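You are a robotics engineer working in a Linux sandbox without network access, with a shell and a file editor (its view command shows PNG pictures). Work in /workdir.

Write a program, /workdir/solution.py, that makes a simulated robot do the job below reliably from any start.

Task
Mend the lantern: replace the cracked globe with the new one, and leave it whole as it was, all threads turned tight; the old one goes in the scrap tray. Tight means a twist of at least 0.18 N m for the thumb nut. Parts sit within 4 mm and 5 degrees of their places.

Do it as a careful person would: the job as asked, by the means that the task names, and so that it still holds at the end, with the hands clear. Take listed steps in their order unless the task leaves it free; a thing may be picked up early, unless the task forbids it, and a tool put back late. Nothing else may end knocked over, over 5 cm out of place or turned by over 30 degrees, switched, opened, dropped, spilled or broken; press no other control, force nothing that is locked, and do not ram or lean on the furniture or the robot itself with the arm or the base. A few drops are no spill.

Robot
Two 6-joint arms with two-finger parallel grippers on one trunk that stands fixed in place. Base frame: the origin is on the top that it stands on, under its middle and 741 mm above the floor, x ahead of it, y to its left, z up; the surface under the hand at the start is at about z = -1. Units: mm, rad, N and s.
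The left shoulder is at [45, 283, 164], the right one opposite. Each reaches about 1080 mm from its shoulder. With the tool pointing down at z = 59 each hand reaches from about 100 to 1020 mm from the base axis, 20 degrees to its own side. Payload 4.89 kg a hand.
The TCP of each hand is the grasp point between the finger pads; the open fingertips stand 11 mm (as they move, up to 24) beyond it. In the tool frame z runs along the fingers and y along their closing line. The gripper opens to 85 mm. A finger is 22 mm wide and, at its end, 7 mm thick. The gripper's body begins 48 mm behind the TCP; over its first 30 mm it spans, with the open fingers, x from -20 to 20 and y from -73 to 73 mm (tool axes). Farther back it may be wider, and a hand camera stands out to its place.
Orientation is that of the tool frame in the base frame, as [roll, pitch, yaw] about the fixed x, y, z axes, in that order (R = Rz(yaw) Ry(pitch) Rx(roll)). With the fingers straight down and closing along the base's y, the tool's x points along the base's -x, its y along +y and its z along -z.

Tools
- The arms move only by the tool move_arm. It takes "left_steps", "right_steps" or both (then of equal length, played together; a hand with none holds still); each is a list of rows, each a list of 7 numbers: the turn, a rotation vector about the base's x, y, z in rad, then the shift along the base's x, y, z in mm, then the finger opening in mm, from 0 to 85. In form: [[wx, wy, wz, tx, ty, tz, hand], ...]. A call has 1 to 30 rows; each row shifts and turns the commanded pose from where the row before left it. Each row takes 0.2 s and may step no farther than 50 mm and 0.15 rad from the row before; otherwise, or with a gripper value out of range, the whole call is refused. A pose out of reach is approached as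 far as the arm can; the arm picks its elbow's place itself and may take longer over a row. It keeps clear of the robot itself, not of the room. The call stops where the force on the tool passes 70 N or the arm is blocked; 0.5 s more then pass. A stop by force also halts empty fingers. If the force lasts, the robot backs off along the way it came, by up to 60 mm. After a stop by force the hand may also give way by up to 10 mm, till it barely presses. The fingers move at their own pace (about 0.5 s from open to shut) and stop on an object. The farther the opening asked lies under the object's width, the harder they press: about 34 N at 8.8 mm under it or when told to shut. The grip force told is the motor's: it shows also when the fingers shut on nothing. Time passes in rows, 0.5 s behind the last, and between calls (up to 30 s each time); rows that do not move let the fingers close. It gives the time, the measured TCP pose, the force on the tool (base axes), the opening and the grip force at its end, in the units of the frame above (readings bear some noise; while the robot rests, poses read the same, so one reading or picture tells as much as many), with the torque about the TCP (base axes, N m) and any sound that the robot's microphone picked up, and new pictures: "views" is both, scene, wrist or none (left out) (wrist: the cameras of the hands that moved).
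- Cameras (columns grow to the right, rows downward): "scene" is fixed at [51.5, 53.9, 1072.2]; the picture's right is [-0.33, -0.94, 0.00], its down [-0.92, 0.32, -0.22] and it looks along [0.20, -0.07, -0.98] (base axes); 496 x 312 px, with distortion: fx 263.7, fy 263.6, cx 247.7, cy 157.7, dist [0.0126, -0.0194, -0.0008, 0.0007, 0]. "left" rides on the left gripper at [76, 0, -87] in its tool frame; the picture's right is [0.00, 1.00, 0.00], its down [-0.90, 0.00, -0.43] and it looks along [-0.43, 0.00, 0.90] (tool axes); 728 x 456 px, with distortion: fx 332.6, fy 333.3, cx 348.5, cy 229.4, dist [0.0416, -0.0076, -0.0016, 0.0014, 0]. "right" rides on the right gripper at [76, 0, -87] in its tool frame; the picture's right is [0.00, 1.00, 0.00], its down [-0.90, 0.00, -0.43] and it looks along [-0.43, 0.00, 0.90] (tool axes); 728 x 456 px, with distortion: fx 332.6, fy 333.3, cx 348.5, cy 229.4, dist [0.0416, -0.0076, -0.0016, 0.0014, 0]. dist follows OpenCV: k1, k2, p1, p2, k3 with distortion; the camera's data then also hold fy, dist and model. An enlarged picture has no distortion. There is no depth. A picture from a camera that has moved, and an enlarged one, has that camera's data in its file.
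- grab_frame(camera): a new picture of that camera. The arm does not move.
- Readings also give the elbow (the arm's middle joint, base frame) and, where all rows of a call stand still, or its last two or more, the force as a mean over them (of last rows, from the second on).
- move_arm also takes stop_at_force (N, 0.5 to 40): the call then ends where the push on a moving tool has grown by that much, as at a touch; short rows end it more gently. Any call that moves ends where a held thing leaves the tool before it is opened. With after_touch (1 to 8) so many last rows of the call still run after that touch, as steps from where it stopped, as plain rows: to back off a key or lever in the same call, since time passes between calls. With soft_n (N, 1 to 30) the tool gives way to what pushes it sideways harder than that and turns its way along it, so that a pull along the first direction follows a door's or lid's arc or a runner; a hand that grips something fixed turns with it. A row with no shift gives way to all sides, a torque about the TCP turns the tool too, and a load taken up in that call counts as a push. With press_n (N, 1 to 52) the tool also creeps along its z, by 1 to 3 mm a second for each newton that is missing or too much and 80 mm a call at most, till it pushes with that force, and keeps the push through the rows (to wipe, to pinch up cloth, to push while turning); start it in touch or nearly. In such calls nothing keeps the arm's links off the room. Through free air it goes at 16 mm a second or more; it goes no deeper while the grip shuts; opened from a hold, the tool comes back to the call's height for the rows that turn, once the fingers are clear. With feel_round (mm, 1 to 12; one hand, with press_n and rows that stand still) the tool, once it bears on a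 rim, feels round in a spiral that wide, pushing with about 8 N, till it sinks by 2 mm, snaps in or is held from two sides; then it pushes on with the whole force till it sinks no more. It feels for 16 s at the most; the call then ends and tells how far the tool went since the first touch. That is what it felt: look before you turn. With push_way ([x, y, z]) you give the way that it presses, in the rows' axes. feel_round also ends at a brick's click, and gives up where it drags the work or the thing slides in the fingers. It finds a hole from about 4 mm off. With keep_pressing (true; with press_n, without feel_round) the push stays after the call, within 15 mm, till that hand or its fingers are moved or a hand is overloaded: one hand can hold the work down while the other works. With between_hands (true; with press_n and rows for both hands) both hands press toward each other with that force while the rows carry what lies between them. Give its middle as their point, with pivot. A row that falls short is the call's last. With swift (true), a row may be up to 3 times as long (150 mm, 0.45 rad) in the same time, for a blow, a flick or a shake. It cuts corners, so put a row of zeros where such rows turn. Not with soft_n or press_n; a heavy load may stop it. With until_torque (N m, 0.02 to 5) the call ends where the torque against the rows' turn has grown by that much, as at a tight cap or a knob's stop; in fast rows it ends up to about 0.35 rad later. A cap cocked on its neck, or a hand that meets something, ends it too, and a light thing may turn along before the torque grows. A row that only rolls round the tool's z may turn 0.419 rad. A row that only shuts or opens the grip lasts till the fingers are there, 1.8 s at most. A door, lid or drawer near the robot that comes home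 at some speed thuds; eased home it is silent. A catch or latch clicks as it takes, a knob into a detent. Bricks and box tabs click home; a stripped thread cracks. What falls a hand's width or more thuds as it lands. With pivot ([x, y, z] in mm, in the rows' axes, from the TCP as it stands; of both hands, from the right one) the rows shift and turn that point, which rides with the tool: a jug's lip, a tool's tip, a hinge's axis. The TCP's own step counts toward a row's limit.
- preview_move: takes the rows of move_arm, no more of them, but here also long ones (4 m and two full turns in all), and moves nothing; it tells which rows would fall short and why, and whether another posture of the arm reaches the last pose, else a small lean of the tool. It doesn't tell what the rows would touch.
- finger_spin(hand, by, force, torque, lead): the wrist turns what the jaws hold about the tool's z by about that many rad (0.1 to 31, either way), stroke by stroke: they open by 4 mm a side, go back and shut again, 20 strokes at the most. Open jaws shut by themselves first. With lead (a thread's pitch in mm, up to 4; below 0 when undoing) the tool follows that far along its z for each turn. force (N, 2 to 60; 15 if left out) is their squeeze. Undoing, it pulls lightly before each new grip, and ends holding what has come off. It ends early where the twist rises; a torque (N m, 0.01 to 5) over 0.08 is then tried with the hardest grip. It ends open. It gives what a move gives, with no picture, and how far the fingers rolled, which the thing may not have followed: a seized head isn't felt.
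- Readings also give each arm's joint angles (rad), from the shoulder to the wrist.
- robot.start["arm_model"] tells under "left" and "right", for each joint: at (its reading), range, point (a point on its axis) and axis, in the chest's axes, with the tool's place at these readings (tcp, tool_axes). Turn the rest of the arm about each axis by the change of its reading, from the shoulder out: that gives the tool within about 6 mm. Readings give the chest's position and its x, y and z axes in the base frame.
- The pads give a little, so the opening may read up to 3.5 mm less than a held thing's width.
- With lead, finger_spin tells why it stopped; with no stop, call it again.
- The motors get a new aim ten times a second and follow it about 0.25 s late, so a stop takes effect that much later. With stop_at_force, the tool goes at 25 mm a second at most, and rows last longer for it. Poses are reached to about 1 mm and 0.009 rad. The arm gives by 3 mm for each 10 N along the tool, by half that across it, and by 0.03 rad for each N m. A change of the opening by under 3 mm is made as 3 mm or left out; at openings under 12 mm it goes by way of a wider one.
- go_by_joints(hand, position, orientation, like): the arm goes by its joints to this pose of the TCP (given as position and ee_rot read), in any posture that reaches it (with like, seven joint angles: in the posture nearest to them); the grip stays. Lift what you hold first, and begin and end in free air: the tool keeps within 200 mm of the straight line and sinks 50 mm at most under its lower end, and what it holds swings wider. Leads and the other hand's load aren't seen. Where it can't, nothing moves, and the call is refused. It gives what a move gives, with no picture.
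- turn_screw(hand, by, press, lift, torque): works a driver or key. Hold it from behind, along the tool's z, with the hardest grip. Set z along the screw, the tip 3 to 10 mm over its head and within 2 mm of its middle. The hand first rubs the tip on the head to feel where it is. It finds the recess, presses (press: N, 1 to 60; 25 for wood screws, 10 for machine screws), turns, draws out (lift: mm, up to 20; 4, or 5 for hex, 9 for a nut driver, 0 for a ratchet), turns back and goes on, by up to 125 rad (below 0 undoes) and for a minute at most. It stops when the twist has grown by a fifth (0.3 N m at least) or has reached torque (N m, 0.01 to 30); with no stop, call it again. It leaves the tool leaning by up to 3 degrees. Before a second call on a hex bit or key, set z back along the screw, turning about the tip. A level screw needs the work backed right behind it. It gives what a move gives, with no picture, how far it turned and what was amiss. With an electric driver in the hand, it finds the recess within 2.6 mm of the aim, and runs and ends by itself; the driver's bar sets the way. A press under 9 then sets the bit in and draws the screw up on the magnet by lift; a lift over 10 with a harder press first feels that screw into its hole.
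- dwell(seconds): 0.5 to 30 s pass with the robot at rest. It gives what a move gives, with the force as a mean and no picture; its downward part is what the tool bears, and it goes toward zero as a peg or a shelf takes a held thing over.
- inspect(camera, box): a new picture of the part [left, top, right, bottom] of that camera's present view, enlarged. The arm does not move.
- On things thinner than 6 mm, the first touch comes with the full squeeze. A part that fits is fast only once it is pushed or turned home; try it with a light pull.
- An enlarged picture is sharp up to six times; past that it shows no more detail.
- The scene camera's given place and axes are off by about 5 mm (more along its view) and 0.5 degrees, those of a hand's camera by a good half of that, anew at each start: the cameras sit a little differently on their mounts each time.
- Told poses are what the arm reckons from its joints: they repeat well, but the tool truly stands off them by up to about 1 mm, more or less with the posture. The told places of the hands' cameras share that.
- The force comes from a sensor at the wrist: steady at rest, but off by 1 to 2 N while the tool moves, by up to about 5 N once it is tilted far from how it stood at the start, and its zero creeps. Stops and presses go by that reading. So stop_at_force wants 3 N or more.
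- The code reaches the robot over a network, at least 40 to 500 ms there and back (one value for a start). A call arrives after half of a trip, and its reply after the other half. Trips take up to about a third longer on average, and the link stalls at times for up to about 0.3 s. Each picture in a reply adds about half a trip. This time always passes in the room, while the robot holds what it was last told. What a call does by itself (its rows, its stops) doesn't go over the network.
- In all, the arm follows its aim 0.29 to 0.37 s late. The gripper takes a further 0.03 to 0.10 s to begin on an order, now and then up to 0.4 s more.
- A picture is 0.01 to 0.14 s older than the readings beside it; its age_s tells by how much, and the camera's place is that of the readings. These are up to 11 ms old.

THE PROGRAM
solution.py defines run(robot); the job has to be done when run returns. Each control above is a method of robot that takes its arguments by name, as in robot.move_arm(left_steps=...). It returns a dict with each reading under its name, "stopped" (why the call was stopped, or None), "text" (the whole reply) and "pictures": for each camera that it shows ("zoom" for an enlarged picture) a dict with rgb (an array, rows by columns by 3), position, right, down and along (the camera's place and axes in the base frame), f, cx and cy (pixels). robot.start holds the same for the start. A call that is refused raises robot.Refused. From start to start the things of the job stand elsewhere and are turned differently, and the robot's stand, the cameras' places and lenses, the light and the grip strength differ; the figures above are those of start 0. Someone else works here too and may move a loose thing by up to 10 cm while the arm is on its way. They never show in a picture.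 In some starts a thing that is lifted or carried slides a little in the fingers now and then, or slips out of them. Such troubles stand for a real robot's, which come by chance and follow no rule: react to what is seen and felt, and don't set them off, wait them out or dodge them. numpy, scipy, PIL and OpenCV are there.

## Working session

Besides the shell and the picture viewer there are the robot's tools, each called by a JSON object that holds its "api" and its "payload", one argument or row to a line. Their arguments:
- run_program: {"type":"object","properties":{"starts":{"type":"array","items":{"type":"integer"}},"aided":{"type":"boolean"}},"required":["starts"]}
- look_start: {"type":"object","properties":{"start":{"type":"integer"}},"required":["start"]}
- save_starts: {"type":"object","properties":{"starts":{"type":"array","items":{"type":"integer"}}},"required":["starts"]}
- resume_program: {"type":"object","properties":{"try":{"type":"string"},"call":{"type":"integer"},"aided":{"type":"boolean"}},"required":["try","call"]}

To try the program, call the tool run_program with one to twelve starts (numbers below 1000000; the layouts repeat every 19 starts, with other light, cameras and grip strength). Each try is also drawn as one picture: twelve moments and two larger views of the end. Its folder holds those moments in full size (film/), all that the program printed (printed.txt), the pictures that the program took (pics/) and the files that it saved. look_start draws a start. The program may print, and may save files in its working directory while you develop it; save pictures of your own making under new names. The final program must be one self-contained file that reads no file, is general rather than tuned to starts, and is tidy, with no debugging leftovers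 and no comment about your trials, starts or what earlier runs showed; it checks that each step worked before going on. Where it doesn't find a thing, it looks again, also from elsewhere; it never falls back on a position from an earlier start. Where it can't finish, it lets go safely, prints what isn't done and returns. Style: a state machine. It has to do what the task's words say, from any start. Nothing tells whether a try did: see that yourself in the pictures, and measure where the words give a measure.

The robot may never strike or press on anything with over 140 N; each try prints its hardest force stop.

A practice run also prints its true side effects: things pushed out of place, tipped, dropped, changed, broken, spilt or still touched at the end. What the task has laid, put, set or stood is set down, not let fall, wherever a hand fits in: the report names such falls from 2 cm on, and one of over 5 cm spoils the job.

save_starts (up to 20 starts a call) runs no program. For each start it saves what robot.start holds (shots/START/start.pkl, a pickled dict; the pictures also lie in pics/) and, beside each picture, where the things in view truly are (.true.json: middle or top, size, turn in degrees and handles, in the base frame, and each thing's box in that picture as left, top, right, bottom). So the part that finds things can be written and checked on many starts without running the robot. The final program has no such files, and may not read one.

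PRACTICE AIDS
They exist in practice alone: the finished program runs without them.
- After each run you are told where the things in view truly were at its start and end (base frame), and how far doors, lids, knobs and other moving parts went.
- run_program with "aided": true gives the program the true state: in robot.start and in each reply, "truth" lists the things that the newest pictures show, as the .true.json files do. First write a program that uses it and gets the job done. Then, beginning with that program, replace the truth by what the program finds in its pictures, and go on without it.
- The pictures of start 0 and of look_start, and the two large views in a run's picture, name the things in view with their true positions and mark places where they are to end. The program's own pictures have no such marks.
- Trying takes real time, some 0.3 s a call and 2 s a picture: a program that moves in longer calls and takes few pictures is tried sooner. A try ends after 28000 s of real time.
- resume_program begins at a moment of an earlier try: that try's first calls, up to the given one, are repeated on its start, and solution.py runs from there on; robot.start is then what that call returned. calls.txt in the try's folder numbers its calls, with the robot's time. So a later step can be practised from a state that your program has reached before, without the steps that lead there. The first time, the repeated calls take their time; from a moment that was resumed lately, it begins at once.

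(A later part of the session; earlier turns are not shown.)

{"api": "run_program", "payload": {
  "starts": [4000,4001,4002,4003,4004,4005,4006,4007,4008,4009,4010,4011]
}}

```text
start 4000: the program ran to its end; ended at 636 s after 334 calls; force stops 0; side effects: none; picture: runs/055_start4000/film.png
truly, at the start (base frame, mm): hire lantern middle [368.0, -61.0, 99.0], turned -103.0 degrees; new globe middle [221.0, -178.0, 35.0], turned -173.0 degrees; lantern hood middle [368.0, -61.0, 169.0], turned -103.0 degrees; thumb nut middle [368.0, -61.0, 194.0], turned -103.0 degrees; cracked globe middle [368.0, -61.0, 115.0], turned -103.0 degrees; scrap tray inside top [336.0, 151.0, 1.0], turned -100.0 degrees; lantern leaflet middle [547.0, -81.0, 130.0], turned -98.0 degrees; scrap tray middle [336.0, 151.0, 12.0], turned -100.0 degrees
truly, at the end (base frame, mm): hire lantern middle [367.0, -62.0, 99.0], turned -103.0 degrees; new globe middle [368.0, -61.0, 115.0], turned -173.0 degrees; lantern hood middle [368.0, -62.0, 169.0], turned -103.0 degrees; thumb nut middle [367.0, -62.0, 194.0], turned -11.0 degrees; cracked globe middle [336.0, 150.0, 39.0], turned -102.0 degrees; scrap tray inside top [336.0, 151.0, 1.0], turned -100.0 degrees
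The thumb nut withstands 0.30 N m.
Done: the lantern has its new globe and the cracked one is in the scrap tray.

start 4001: the program ran to its end; ended at 510 s after 329 calls; force stops 0; side effects: none; picture: runs/055_start4001/film.png
truly, at the start (base frame, mm): hire lantern middle [269.0, 121.0, 95.0], turned -101.0 degrees; new globe middle [333.0, -30.0, 31.0], turned -52.0 degrees; lantern hood middle [269.0, 121.0, 165.0], turned -101.0 degrees; thumb nut middle [269.0, 121.0, 190.0], turned -101.0 degrees; scrap tray inside top [293.0, 292.0, -3.0], turned -89.0 degrees; lantern leaflet middle [598.0, 89.0, 126.0], turned -68.0 degrees
truly, at the end (base frame, mm): hire lantern middle [269.0, 121.0, 95.0], turned -101.0 degrees; new globe middle [270.0, 121.0, 111.0], turned -53.0 degrees; lantern hood middle [270.0, 121.0, 165.0], turned -101.0 degrees; thumb nut middle [269.0, 121.0, 190.0], turned -13.0 degrees; cracked globe middle [294.0, 292.0, 35.0], turned -101.0 degrees; scrap tray inside top [293.0, 292.0, -3.0], turned -89.0 degrees
The thumb nut withstands 0.29 N m.
Done: the lantern has its new globe and the cracked one is in the scrap tray.

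start 4002: the program ran to its end; ended at 535 s after 355 calls; force stops 0; side effects: none; picture: runs/055_start4002/film.png
truly, at the start (base frame, mm): hire lantern middle [330.0, -117.0, 99.0], turned -106.0 degrees; new globe middle [348.0, -302.0, 35.0], turned 84.0 degrees; lantern hood middle [330.0, -117.0, 169.0], turned -106.0 degrees; thumb nut middle [330.0, -117.0, 194.0], turned -106.0 degrees; cracked globe middle [330.0, -117.0, 115.0], turned -106.0 degrees; scrap tray inside top [310.0, 99.0, 1.0], turned -92.0 degrees; scrap tray middle [310.0, 99.0, 12.0], turned -92.0 degrees; lantern leaflet middle [636.0, -250.0, 130.0], turned -106.0 degrees
truly, at the end (base frame, mm): hire lantern middle [330.0, -117.0, 99.0], turned -106.0 degrees; new globe middle [330.0, -117.0, 115.0], turned 83.0 degrees; lantern hood middle [329.0, -117.0, 169.0], turned -105.0 degrees; thumb nut middle [330.0, -117.0, 194.0], turned 117.0 degrees; cracked globe middle [309.0, 101.0, 39.0], turned -106.0 degrees; scrap tray inside top [310.0, 99.0, 1.0], turned -92.0 degrees
Setback: the thumb nut is not between the fingers.
The thumb nut withstands 0.31 N m.
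Done: the lantern has its new globe and the cracked one is in the scrap tray.

start 4003: the program ran to its end; ended at 547 s after 320 calls; force stops 0; side effects: none; picture: runs/055_start4003/film.png
truly, at the start (base frame, mm): hire lantern middle [294.0, 56.0, 99.0], turned -168.0 degrees; new globe middle [270.0, -110.0, 35.0], turned -31.0 degrees; lantern hood middle [294.0, 56.0, 170.0], turned -168.0 degrees; thumb nut middle [294.0, 56.0, 195.0], turned -168.0 degrees; scrap tray inside top [341.0, 252.0, 2.0], turned -99.0 degrees; lantern leaflet middle [637.0, -67.0, 130.0], turned -88.0 degrees; scrap tray middle [341.0, 252.0, 13.0], turned -99.0 degrees
truly, at the end (base frame, mm): hire lantern middle [293.0, 56.0, 99.0], turned -166.0 degrees; new globe middle [293.0, 56.0, 115.0], turned -31.0 degrees; lantern hood middle [292.0, 56.0, 170.0], turned -161.0 degrees; thumb nut middle [293.0, 56.0, 195.0], turned -59.0 degrees; cracked globe middle [342.0, 252.0, 39.0], turned -169.0 degrees; scrap tray inside top [341.0, 252.0, 2.0], turned -99.0 degrees
The thumb nut withstands 0.30 N m.
Done: the lantern has its new globe and the cracked one is in the scrap tray.

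start 4004: the program ran to its end; ended at 560 s after 328 calls; force stops 0; side effects: none; picture: runs/055_start4004/film.png
truly, at the start (base frame, mm): hire lantern middle [245.0, -16.0, 94.0], turned -136.0 degrees; new globe middle [193.0, -225.0, 30.0], turned -95.0 degrees; lantern hood middle [245.0, -16.0, 164.0], turned -136.0 degrees; thumb nut middle [245.0, -16.0, 189.0], turned -136.0 degrees; scrap tray inside top [310.0, 155.0, -4.0], turned -104.0 degrees; lantern leaflet middle [475.0, -192.0, 125.0], turned -97.0 degrees; scrap tray middle [310.0, 155.0, 7.0], turned -104.0 degrees
truly, at the end (base frame, mm): hire lantern middle [245.0, -17.0, 94.0], turned -135.0 degrees; new globe middle [246.0, -16.0, 110.0], turned -96.0 degrees; lantern hood middle [245.0, -16.0, 164.0], turned -136.0 degrees; thumb nut middle [245.0, -17.0, 189.0], turned -8.0 degrees; cracked globe middle [310.0, 156.0, 34.0], turned -135.0 degrees; scrap tray inside top [310.0, 155.0, -4.0], turned -104.0 degrees
The thumb nut withstands 0.32 N m.
Done: the lantern has its new globe and the cracked one is in the scrap tray.

start 4005: the program ran to its end; ended at 587 s after 320 calls; force stops 0; side effects: none; picture: runs/055_start4005/film.png
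truly, at the start (base frame, mm): hire lantern middle [332.0, 147.0, 95.0], turned -72.0 degrees; new globe middle [109.0, -118.0, 31.0], turned 43.0 degrees; lantern hood middle [332.0, 147.0, 165.0], turned -72.0 degrees; thumb nut middle [332.0, 147.0, 190.0], turned -72.0 degrees; cracked globe middle [332.0, 147.0, 111.0], turned -72.0 degrees; scrap tray inside top [154.0, 96.0, -3.0], turned 103.0 degrees; lantern leaflet middle [574.0, 135.0, 126.0], turned -66.0 degrees
truly, at the end (base frame, mm): hire lantern middle [331.0, 148.0, 95.0], turned -70.0 degrees; new globe middle [331.0, 147.0, 111.0], turned 43.0 degrees; lantern hood middle [331.0, 148.0, 165.0], turned -70.0 degrees; thumb nut middle [331.0, 148.0, 190.0], turned -172.0 degrees; cracked globe middle [155.0, 97.0, 35.0], turned -70.0 degrees; scrap tray inside top [154.0, 96.0, -3.0], turned 103.0 degrees
The thumb nut withstands 0.30 N m.
Done: the lantern has its new globe and the cracked one is in the scrap tray.

start 4006: the program ran to its end; ended at 657 s after 387 calls; force stops 0; side effects: none; picture: runs/055_start4006/film.png
truly, at the start (base frame, mm): hire lantern middle [358.0, -83.0, 94.0], turned -71.0 degrees; new globe middle [157.0, -194.0, 30.0], turned -43.0 degrees; lantern hood middle [358.0, -83.0, 165.0], turned -71.0 degrees; thumb nut middle [358.0, -83.0, 190.0], turned -71.0 degrees; cracked globe middle [358.0, -83.0, 110.0], turned -71.0 degrees; scrap tray inside top [318.0, 216.0, -3.0], turned -104.0 degrees; lantern leaflet middle [600.0, -158.0, 125.0], turned -101.0 degrees; enamel mug middle [553.0, -584.0, 33.0], turned -98.0 degrees; scrap tray middle [318.0, 216.0, 8.0], turned -104.0 degrees
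truly, at the end (base frame, mm): hire lantern middle [358.0, -83.0, 94.0], turned -70.0 degrees; new globe middle [357.0, -83.0, 110.0], turned -39.0 degrees; lantern hood middle [358.0, -84.0, 165.0], turned -73.0 degrees; thumb nut middle [358.0, -83.0, 190.0], turned 157.0 degrees; cracked globe middle [319.0, 216.0, 34.0], turned -68.0 degrees; scrap tray inside top [318.0, 216.0, -3.0], turned -104.0 degrees
Setback: the cracked globe slipped out of the fingers.
Setback: the hood is not between the fingers.
The thumb nut withstands 0.34 N m.
Done: the lantern has its new globe and the cracked one is in the scrap tray.

start 4007: the program ran to its end; ended at 530 s after 326 calls; force stops 0; side effects: none; picture: runs/055_start4007/film.png
truly, at the start (base frame, mm): hire lantern middle [427.0, -55.0, 98.0], turned -108.0 degrees; new globe middle [329.0, 103.0, 34.0], turned 108.0 degrees; lantern hood middle [427.0, -55.0, 169.0], turned -108.0 degrees; thumb nut middle [427.0, -55.0, 194.0], turned -108.0 degrees; cracked globe middle [427.0, -55.0, 114.0], turned -108.0 degrees; scrap tray inside top [297.0, 252.0, 1.0], turned -92.0 degrees; lantern leaflet middle [623.0, -13.0, 129.0], turned -95.0 degrees
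truly, at the end (base frame, mm): hire lantern middle [427.0, -57.0, 98.0], turned -104.0 degrees; new globe middle [428.0, -57.0, 114.0], turned 108.0 degrees; lantern hood middle [428.0, -57.0, 169.0], turned -105.0 degrees; thumb nut middle [427.0, -57.0, 194.0], turned -1.0 degrees; cracked globe middle [297.0, 254.0, 38.0], turned -104.0 degrees; scrap tray inside top [297.0, 252.0, 1.0], turned -92.0 degrees
The thumb nut withstands 0.29 N m.
Done: the lantern has its new globe and the cracked one is in the scrap tray.

start 4008: the program ran to its end; ended at 516 s after 330 calls; force stops 0; side effects: none; picture: runs/055_start4008/film.png
truly, at the start (base frame, mm): hire lantern middle [248.0, -97.0, 98.0], turned -162.0 degrees; new globe middle [282.0, -364.0, 34.0], turned 34.0 degrees; lantern hood middle [248.0, -97.0, 168.0], turned -162.0 degrees; thumb nut middle [248.0, -97.0, 193.0], turned -162.0 degrees; scrap tray inside top [227.0, 119.0, 0.0], turned -91.0 degrees; lantern leaflet middle [464.0, 10.0, 129.0], turned -83.0 degrees; enamel mug middle [634.0, -608.0, 36.0], turned -85.0 degrees
truly, at the end (base frame, mm): hire lantern middle [248.0, -97.0, 98.0], turned -162.0 degrees; new globe middle [249.0, -98.0, 114.0], turned 34.0 degrees; lantern hood middle [249.0, -97.0, 168.0], turned -162.0 degrees; thumb nut middle [248.0, -97.0, 193.0], turned -71.0 degrees; cracked globe middle [228.0, 120.0, 38.0], turned -162.0 degrees; scrap tray inside top [227.0, 119.0, 0.0], turned -91.0 degrees
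The thumb nut withstands 0.32 N m.
Done: the lantern has its new globe and the cracked one is in the scrap tray.

start 4009: the program ran to its end; ended at 510 s after 328 calls; force stops 0; side effects: none; picture: runs/055_start4009/film.png
truly, at the start (base frame, mm): hire lantern middle [175.0, 16.0, 98.0], turned -162.0 degrees; new globe middle [149.0, -140.0, 34.0], turned -3.0 degrees; lantern hood middle [175.0, 16.0, 168.0], turned -162.0 degrees; thumb nut middle [175.0, 16.0, 193.0], turned -162.0 degrees; cracked globe middle [175.0, 16.0, 114.0], turned -162.0 degrees; scrap tray inside top [302.0, 171.0, 0.0], turned -101.0 degrees; lantern leaflet middle [559.0, -100.0, 129.0], turned -106.0 degrees
truly, at the end (base frame, mm): hire lantern middle [175.0, 16.0, 98.0], turned -160.0 degrees; new globe middle [176.0, 16.0, 114.0], turned -3.0 degrees; lantern hood middle [175.0, 15.0, 168.0], turned -159.0 degrees; thumb nut middle [175.0, 16.0, 193.0], turned -61.0 degrees; cracked globe middle [301.0, 170.0, 38.0], turned -159.0 degrees; scrap tray inside top [302.0, 171.0, 0.0], turned -101.0 degrees
The thumb nut withstands 0.30 N m.
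Done: the lantern has its new globe and the cracked one is in the scrap tray.

start 4010: the program ran to its end; ended at 603 s after 351 calls; force stops 0; side effects: none; picture: runs/055_start4010/film.png
truly, at the start (base frame, mm): hire lantern middle [394.0, -97.0, 96.0], turned -143.0 degrees; new globe middle [169.0, -38.0, 32.0], turned -151.0 degrees; lantern hood middle [394.0, -97.0, 166.0], turned -143.0 degrees; thumb nut middle [394.0, -97.0, 191.0], turned -143.0 degrees; cracked globe middle [394.0, -97.0, 112.0], turned -143.0 degrees; scrap tray inside top [319.0, 242.0, -2.0], turned -95.0 degrees; lantern leaflet middle [658.0, 25.0, 127.0], turned -84.0 degrees
truly, at the end (base frame, mm): hire lantern middle [395.0, -98.0, 96.0], turned -137.0 degrees; new globe middle [396.0, -98.0, 112.0], turned -153.0 degrees; lantern hood middle [394.0, -97.0, 166.0], turned -138.0 degrees; thumb nut middle [395.0, -98.0, 191.0], turned 109.0 degrees; cracked globe middle [321.0, 242.0, 36.0], turned -139.0 degrees; scrap tray inside top [319.0, 242.0, -2.0], turned -95.0 degrees
Setback: the hand met something on the way down to the hood.
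The thumb nut withstands 0.34 N m.
Done: the lantern has its new globe and the cracked one is in the scrap tray.

start 4011: the program ran to its end; ended at 589 s after 321 calls; force stops 0; side effects: none; picture: runs/055_start4011/film.png
truly, at the start (base frame, mm): hire lantern middle [195.0, 64.0, 98.0], turned -129.0 degrees; new globe middle [96.0, -190.0, 34.0], turned -146.0 degrees; lantern hood middle [195.0, 64.0, 169.0], turned -129.0 degrees; thumb nut middle [195.0, 64.0, 194.0], turned -129.0 degrees; cracked globe middle [195.0, 64.0, 114.0], turned -129.0 degrees; scrap tray inside top [274.0, 269.0, 1.0], turned -98.0 degrees; lantern leaflet middle [482.0, 62.0, 130.0], turned -115.0 degrees
truly, at the end (base frame, mm): hire lantern middle [194.0, 64.0, 98.0], turned -129.0 degrees; new globe middle [194.0, 63.0, 114.0], turned -147.0 degrees; lantern hood middle [194.0, 64.0, 169.0], turned -129.0 degrees; thumb nut middle [194.0, 64.0, 194.0], turned 76.0 degrees; cracked globe middle [275.0, 269.0, 38.0], turned -128.0 degrees; scrap tray inside top [274.0, 269.0, 1.0], turned -98.0 degrees
The thumb nut withstands 0.29 N m.
Done: the lantern has its new globe and the cracked one is in the scrap tray.
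```

{"api": "run_program", "payload": {
  "starts": [4012,4013,4014,4015,4016,4017,4018,73519,281377,590042,777001,934568]
}}

```text
start 4012: the program ran to its end; ended at 529 s after 323 calls; force stops 0; side effects: none; picture: runs/056_start4012/film.png
truly, at the start (base frame, mm): hire lantern middle [165.0, -57.0, 96.0], turned -112.0 degrees; new globe middle [360.0, -10.0, 32.0], turned 65.0 degrees; lantern hood middle [165.0, -57.0, 166.0], turned -112.0 degrees; thumb nut middle [165.0, -57.0, 191.0], turned -112.0 degrees; scrap tray inside top [313.0, 241.0, -2.0], turned -98.0 degrees; lantern leaflet middle [624.0, 72.0, 127.0], turned -109.0 degrees; enamel mug middle [633.0, -529.0, 34.0], turned -92.0 degrees
truly, at the end (base frame, mm): hire lantern middle [163.0, -57.0, 96.0], turned -110.0 degrees; new globe middle [164.0, -58.0, 112.0], turned 65.0 degrees; lantern hood middle [164.0, -57.0, 166.0], turned -110.0 degrees; thumb nut middle [163.0, -57.0, 191.0], turned -4.0 degrees; cracked globe middle [313.0, 242.0, 36.0], turned -110.0 degrees; scrap tray inside top [313.0, 241.0, -2.0], turned -98.0 degrees
The thumb nut withstands 0.29 N m.
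Done: the lantern has its new globe and the cracked one is in the scrap tray.

start 4013: the program ran to its end; ended at 489 s after 324 calls; force stops 0; side effects: none; picture: runs/056_start4013/film.png
truly, at the start (base frame, mm): hire lantern middle [274.0, -41.0, 97.0], turned -142.0 degrees; new globe middle [220.0, -255.0, 33.0], turned 0.0 degrees; lantern hood middle [274.0, -41.0, 167.0], turned -142.0 degrees; thumb nut middle [274.0, -41.0, 192.0], turned -142.0 degrees; cracked globe middle [274.0, -41.0, 113.0], turned -142.0 degrees; scrap tray inside top [213.0, 146.0, -1.0], turned -82.0 degrees; lantern leaflet middle [584.0, -112.0, 128.0], turned -87.0 degrees; enamel mug middle [729.0, -508.0, 35.0], turned -76.0 degrees
truly, at the end (base frame, mm): hire lantern middle [273.0, -41.0, 97.0], turned -141.0 degrees; new globe middle [274.0, -42.0, 113.0], turned 0.0 degrees; lantern hood middle [273.0, -41.0, 167.0], turned -141.0 degrees; thumb nut middle [273.0, -41.0, 192.0], turned -25.0 degrees; cracked globe middle [214.0, 146.0, 37.0], turned -141.0 degrees; scrap tray inside top [213.0, 146.0, -1.0], turned -82.0 degrees
The thumb nut withstands 0.30 N m.
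Done: the lantern has its new globe and the cracked one is in the scrap tray.

start 4014: the program ran to its end; ended at 547 s after 330 calls; force stops 0; side effects: none; picture: runs/056_start4014/film.png
truly, at the start (base frame, mm): hire lantern middle [203.0, -76.0, 93.0], turned -84.0 degrees; new globe middle [236.0, -282.0, 29.0], turned 155.0 degrees; lantern hood middle [203.0, -76.0, 163.0], turned -84.0 degrees; thumb nut middle [203.0, -76.0, 188.0], turned -84.0 degrees; cracked globe middle [203.0, -76.0, 109.0], turned -84.0 degrees; scrap tray inside top [213.0, 207.0, -5.0], turned -86.0 degrees; lantern leaflet middle [490.0, -136.0, 124.0], turned -95.0 degrees
truly, at the end (base frame, mm): hire lantern middle [203.0, -76.0, 93.0], turned -84.0 degrees; new globe middle [204.0, -76.0, 109.0], turned 154.0 degrees; lantern hood middle [203.0, -76.0, 163.0], turned -85.0 degrees; thumb nut middle [203.0, -76.0, 188.0], turned 78.0 degrees; cracked globe middle [214.0, 206.0, 33.0], turned -80.0 degrees; scrap tray inside top [213.0, 207.0, -5.0], turned -86.0 degrees
The thumb nut withstands 0.29 N m.
Done: the lantern has its new globe and the cracked one is in the scrap tray.

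start 4015: the program ran to its end; ended at 590 s after 327 calls; force stops 0; side effects: none; picture: runs/056_start4015/film.png
truly, at the start (base frame, mm): hire lantern middle [153.0, -80.0, 92.0], turned -82.0 degrees; new globe middle [320.0, -59.0, 28.0], turned 54.0 degrees; lantern hood middle [153.0, -80.0, 162.0], turned -82.0 degrees; thumb nut middle [153.0, -80.0, 187.0], turned -82.0 degrees; scrap tray inside top [293.0, 154.0, -6.0], turned -97.0 degrees; lantern leaflet middle [520.0, -74.0, 123.0], turned -111.0 degrees; scrap tray middle [293.0, 154.0, 5.0], turned -97.0 degrees
truly, at the end (base frame, mm): hire lantern middle [149.0, -82.0, 92.0], turned -77.0 degrees; lantern hood middle [150.0, -82.0, 162.0], turned -77.0 degrees; thumb nut middle [149.0, -82.0, 187.0], turned 40.0 degrees; cracked globe middle [292.0, 154.0, 32.0], turned -75.0 degrees; scrap tray inside top [293.0, 154.0, -6.0], turned -97.0 degrees
The thumb nut withstands 0.29 N m.
Done: the lantern has its new globe and the cracked one is in the scrap tray.

start 4016: the program ran to its end; ended at 642 s after 375 calls; force stops 0; side effects: none; picture: runs/056_start4016/film.png
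truly, at the start (base frame, mm): hire lantern middle [203.0, 98.0, 93.0], turned -119.0 degrees; new globe middle [205.0, -189.0, 29.0], turned 165.0 degrees; lantern hood middle [203.0, 98.0, 163.0], turned -119.0 degrees; thumb nut middle [203.0, 98.0, 188.0], turned -119.0 degrees; cracked globe middle [203.0, 98.0, 109.0], turned -119.0 degrees; scrap tray inside top [186.0, 275.0, -5.0], turned -76.0 degrees; lantern leaflet middle [480.0, 0.0, 124.0], turned -80.0 degrees
truly, at the end (base frame, mm): hire lantern middle [203.0, 99.0, 93.0], turned -121.0 degrees; new globe middle [203.0, 99.0, 109.0], turned 164.0 degrees; lantern hood middle [203.0, 99.0, 163.0], turned -144.0 degrees; thumb nut middle [203.0, 99.0, 188.0], turned 88.0 degrees; cracked globe middle [186.0, 277.0, 33.0], turned -121.0 degrees; scrap tray inside top [186.0, 275.0, -5.0], turned -76.0 degrees
Setback: the hood slipped out of the fingers.
The thumb nut withstands 0.29 N m.
Done: the lantern has its new globe and the cracked one is in the scrap tray.

start 4017: the program ran to its end; ended at 627 s after 350 calls; force stops 0; side effects: none; picture: runs/056_start4017/film.png
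truly, at the start (base frame, mm): hire lantern middle [287.0, -173.0, 96.0], turned 176.0 degrees; new globe middle [55.0, -138.0, 32.0], turned -141.0 degrees; lantern hood middle [287.0, -173.0, 166.0], turned 176.0 degrees; thumb nut middle [287.0, -173.0, 191.0], turned 176.0 degrees; cracked globe middle [287.0, -173.0, 112.0], turned 176.0 degrees; scrap tray inside top [300.0, 131.0, -2.0], turned -104.0 degrees; lantern leaflet middle [469.0, -204.0, 127.0], turned -102.0 degrees; enamel mug middle [537.0, -668.0, 34.0], turned -98.0 degrees; hand brush middle [762.0, -722.0, 33.0], turned 82.0 degrees
truly, at the end (base frame, mm): hire lantern middle [285.0, -177.0, 96.0], turned 176.0 degrees; new globe middle [284.0, -177.0, 112.0], turned -145.0 degrees; lantern hood middle [284.0, -177.0, 166.0], turned 176.0 degrees; thumb nut middle [285.0, -177.0, 191.0], turned 47.0 degrees; cracked globe middle [301.0, 132.0, 36.0], turned -180.0 degrees; scrap tray inside top [300.0, 131.0, -2.0], turned -104.0 degrees
Setback: the thumb nut is not between the fingers.
The thumb nut withstands 0.34 N m.
Done: the lantern has its new globe and the cracked one is in the scrap tray.

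start 4018: the program ran to its end; ended at 511 s after 318 calls; force stops 0; side effects: none; picture: runs/056_start4018/film.png
truly, at the start (base frame, mm): hire lantern middle [186.0, -14.0, 96.0], turned -118.0 degrees; new globe middle [391.0, 66.0, 32.0], turned 93.0 degrees; lantern hood middle [186.0, -14.0, 166.0], turned -118.0 degrees; thumb nut middle [186.0, -14.0, 191.0], turned -118.0 degrees; cracked globe middle [186.0, -14.0, 112.0], turned -118.0 degrees; scrap tray inside top [339.0, 232.0, -2.0], turned -102.0 degrees; lantern leaflet middle [604.0, -70.0, 127.0], turned -100.0 degrees
truly, at the end (base frame, mm): hire lantern middle [185.0, -14.0, 96.0], turned -118.0 degrees; new globe middle [186.0, -15.0, 112.0], turned 93.0 degrees; lantern hood middle [186.0, -15.0, 166.0], turned -112.0 degrees; thumb nut middle [185.0, -14.0, 191.0], turned 0.0 degrees; cracked globe middle [338.0, 231.0, 36.0], turned -117.0 degrees; scrap tray inside top [339.0, 232.0, -2.0], turned -102.0 degrees
The thumb nut withstands 0.31 N m.
Done: the lantern has its new globe and the cracked one is in the scrap tray.

start 73519: the program ran to its end; ended at 650 s after 332 calls; force stops 0; side effects: none; picture: runs/056_start73519/film.png
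truly, at the start (base frame, mm): hire lantern middle [287.0, -173.0, 98.0], turned 176.0 degrees; new globe middle [55.0, -138.0, 34.0], turned -141.0 degrees; lantern hood middle [287.0, -173.0, 169.0], turned 176.0 degrees; thumb nut middle [287.0, -173.0, 194.0], turned 176.0 degrees; cracked globe middle [287.0, -173.0, 114.0], turned 176.0 degrees; enamel mug middle [537.0, -668.0, 37.0], turned -98.0 degrees; lantern leaflet middle [469.0, -204.0, 129.0], turned -102.0 degrees
truly, at the end (base frame, mm): hire lantern middle [286.0, -173.0, 98.0], turned 176.0 degrees; new globe middle [286.0, -173.0, 114.0], turned -141.0 degrees; lantern hood middle [287.0, -173.0, 168.0], turned 174.0 degrees; thumb nut middle [286.0, -173.0, 193.0], turned 57.0 degrees; cracked globe middle [301.0, 132.0, 38.0], turned 172.0 degrees; scrap tray inside top [300.0, 131.0, 1.0], turned -104.0 degrees
The thumb nut withstands 0.29 N m.
Done: the lantern has its new globe and the cracked one is in the scrap tray.

start 281377: the program ran to its end; ended at 612 s after 365 calls; force stops 0; side effects: none; picture: runs/056_start281377/film.png
truly, at the start (base frame, mm): hire lantern middle [153.0, -80.0, 96.0], turned -82.0 degrees; new globe middle [320.0, -59.0, 32.0], turned 54.0 degrees; lantern hood middle [153.0, -80.0, 166.0], turned -82.0 degrees; thumb nut middle [153.0, -80.0, 191.0], turned -82.0 degrees; scrap tray inside top [293.0, 154.0, -2.0], turned -97.0 degrees; lantern leaflet middle [520.0, -74.0, 127.0], turned -111.0 degrees
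truly, at the end (base frame, mm): hire lantern middle [153.0, -81.0, 96.0], turned -79.0 degrees; new globe middle [153.0, -81.0, 112.0], turned 54.0 degrees; lantern hood middle [152.0, -81.0, 166.0], turned -79.0 degrees; thumb nut middle [153.0, -81.0, 191.0], turned 94.0 degrees; cracked globe middle [295.0, 154.0, 36.0], turned -78.0 degrees; scrap tray inside top [293.0, 154.0, -2.0], turned -97.0 degrees
Setback: the hand met something on the way down to the new globe.
The thumb nut withstands 0.28 N m.
Done: the lantern has its new globe and the cracked one is in the scrap tray.

start 590042: the program ran to its end; ended at 511 s after 320 calls; force stops 0; side effects: none; picture: runs/056_start590042/film.png
truly, at the start (base frame, mm): hire lantern middle [358.0, -83.0, 98.0], turned -71.0 degrees; new globe middle [157.0, -194.0, 34.0], turned -43.0 degrees; lantern hood middle [358.0, -83.0, 169.0], turned -71.0 degrees; thumb nut middle [358.0, -83.0, 194.0], turned -71.0 degrees; cracked globe middle [358.0, -83.0, 114.0], turned -71.0 degrees; scrap tray inside top [318.0, 216.0, 1.0], turned -104.0 degrees; lantern leaflet middle [600.0, -158.0, 129.0], turned -101.0 degrees; enamel mug middle [553.0, -584.0, 37.0], turned -98.0 degrees; scrap tray middle [318.0, 216.0, 12.0], turned -104.0 degrees
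truly, at the end (base frame, mm): hire lantern middle [358.0, -83.0, 98.0], turned -71.0 degrees; new globe middle [358.0, -83.0, 114.0], turned -47.0 degrees; lantern hood middle [358.0, -82.0, 168.0], turned -70.0 degrees; thumb nut middle [358.0, -83.0, 193.0], turned 102.0 degrees; cracked globe middle [319.0, 215.0, 38.0], turned -67.0 degrees; scrap tray inside top [318.0, 216.0, 1.0], turned -104.0 degrees
The thumb nut withstands 0.29 N m.
Done: the lantern has its new globe and the cracked one is in the scrap tray.

start 777001: the program ran to its end; ended at 537 s after 322 calls; force stops 0; side effects: none; picture: runs/056_start777001/film.png
truly, at the start (base frame, mm): hire lantern middle [332.0, 147.0, 101.0], turned -72.0 degrees; new globe middle [109.0, -118.0, 37.0], turned 43.0 degrees; lantern hood middle [332.0, 147.0, 171.0], turned -72.0 degrees; thumb nut middle [332.0, 147.0, 196.0], turned -72.0 degrees; cracked globe middle [332.0, 147.0, 117.0], turned -72.0 degrees; scrap tray inside top [154.0, 96.0, 3.0], turned 103.0 degrees; lantern leaflet middle [574.0, 135.0, 132.0], turned -66.0 degrees
truly, at the end (base frame, mm): hire lantern middle [330.0, 146.0, 101.0], turned -68.0 degrees; new globe middle [330.0, 146.0, 117.0], turned 43.0 degrees; lantern hood middle [330.0, 146.0, 171.0], turned -68.0 degrees; thumb nut middle [330.0, 146.0, 196.0], turned 31.0 degrees; cracked globe middle [154.0, 96.0, 41.0], turned -68.0 degrees; scrap tray inside top [154.0, 96.0, 3.0], turned 103.0 degrees
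The thumb nut withstands 0.30 N m.
Done: the lantern has its new globe and the cracked one is in the scrap tray.

start 934568: the program ran to its end; ended at 660 s after 377 calls; force stops 0; side effects: none; picture: runs/056_start934568/film.png
truly, at the start (base frame, mm): hire lantern middle [332.0, 147.0, 101.0], turned -72.0 degrees; new globe middle [109.0, -118.0, 37.0], turned 43.0 degrees; lantern hood middle [332.0, 147.0, 171.0], turned -72.0 degrees; thumb nut middle [332.0, 147.0, 196.0], turned -72.0 degrees; cracked globe middle [332.0, 147.0, 117.0], turned -72.0 degrees; scrap tray inside top [154.0, 96.0, 3.0], turned 103.0 degrees; lantern leaflet middle [574.0, 135.0, 132.0], turned -66.0 degrees
truly, at the end (base frame, mm): hire lantern middle [331.0, 147.0, 101.0], turned -71.0 degrees; new globe middle [331.0, 148.0, 117.0], turned 42.0 degrees; lantern hood middle [330.0, 147.0, 171.0], turned -73.0 degrees; thumb nut middle [331.0, 147.0, 196.0], turned 165.0 degrees; cracked globe middle [153.0, 96.0, 41.0], turned -66.0 degrees; scrap tray inside top [154.0, 96.0, 3.0], turned 103.0 degrees
Setback: the hood slipped out of the fingers.
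Setback: the hood is not between the fingers.
The thumb nut withstands 0.32 N m.
Done: the lantern has its new globe and the cracked one is in the scrap tray.
```

View /workdir/runs/055_start4010/film.png

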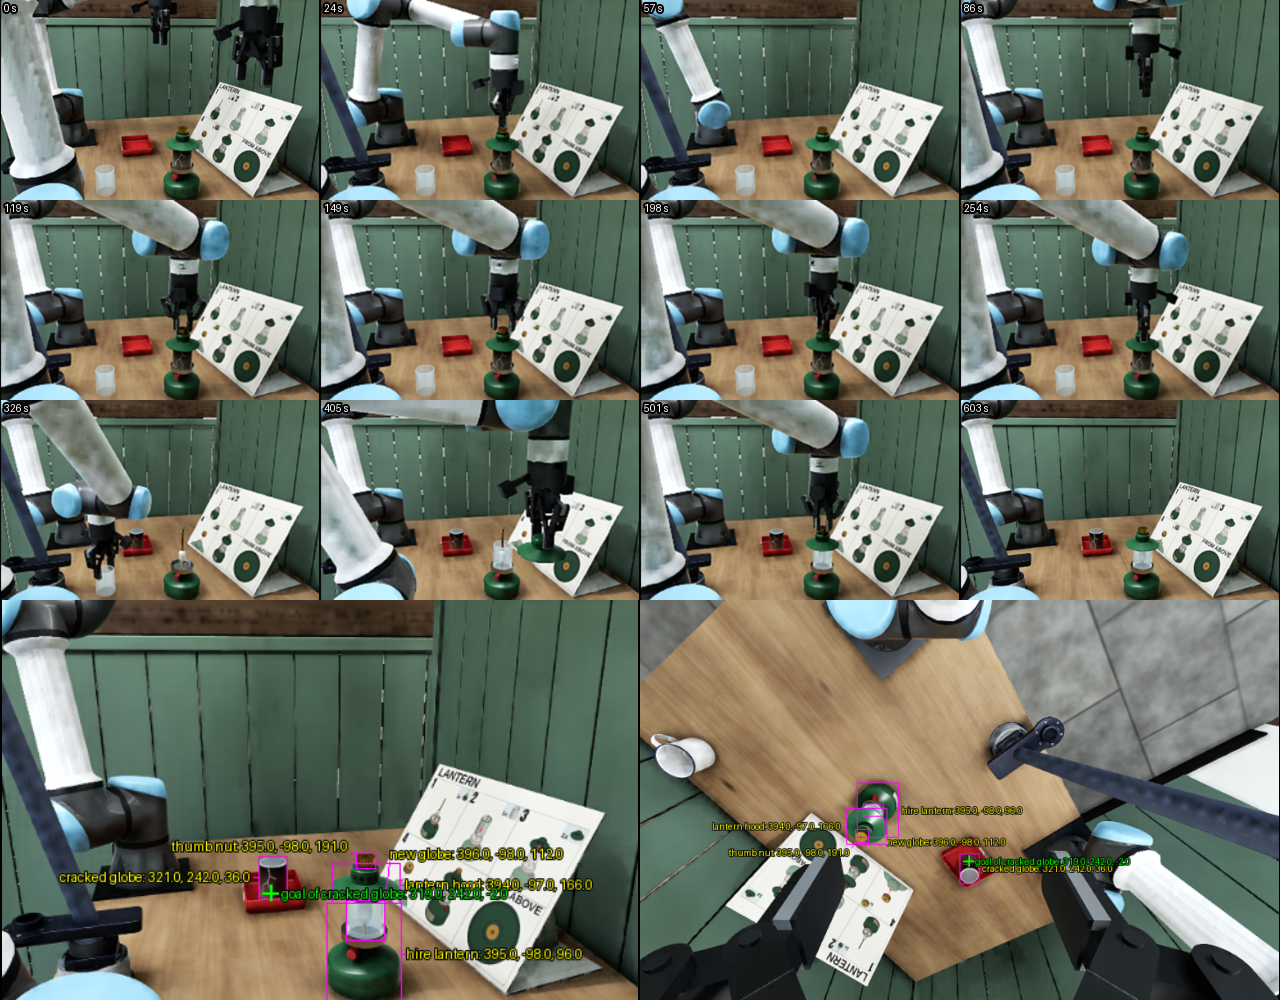

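View /workdir/runs/056_start4015/film.png

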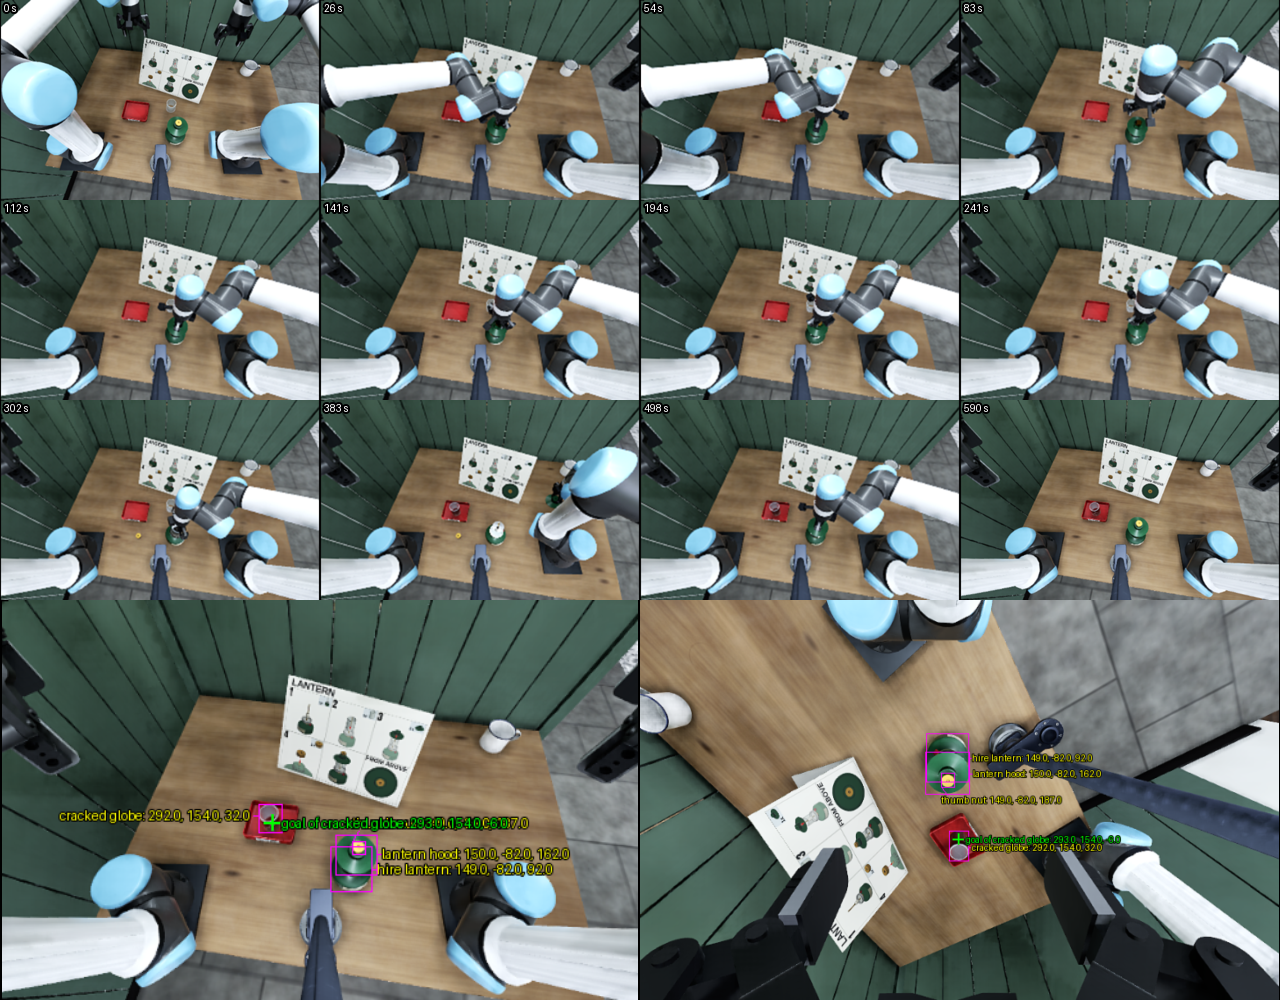

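```bash
cd /workdir && cmp main.py solution.py && echo same; grep -H "Setback\|Not finished\|No hand" runs/05[56]_*/printed.txt | sed 's/runs\///; s/\/printed.txt//'; cat runs/05[56]_*/printed.txt | grep -o "withstands [0-9.]*" | sort | uniq -c; cat runs/05[56]_*/printed.txt | grep -c "^Done"
```

```text
same
055_start4002:Setback: the thumb nut is not between the fingers.
055_start4006:Setback: the cracked globe slipped out of the fingers.
055_start4006:Setback: the hood is not between the fingers.
055_start4010:Setback: the hand met something on the way down to the hood.
056_start281377:Setback: the hand met something on the way down to the new globe.
056_start4016:Setback: the hood slipped out of the fingers.
056_start4017:Setback: the thumb nut is not between the fingers.
056_start934568:Setback: the hood slipped out of the fingers.
056_start934568:Setback: the hood is not between the fingers.
      1 withstands 0.28
      9 withstands 0.29
      6 withstands 0.30
      2 withstands 0.31
      3 withstands 0.32
      3 withstands 0.34
24
```

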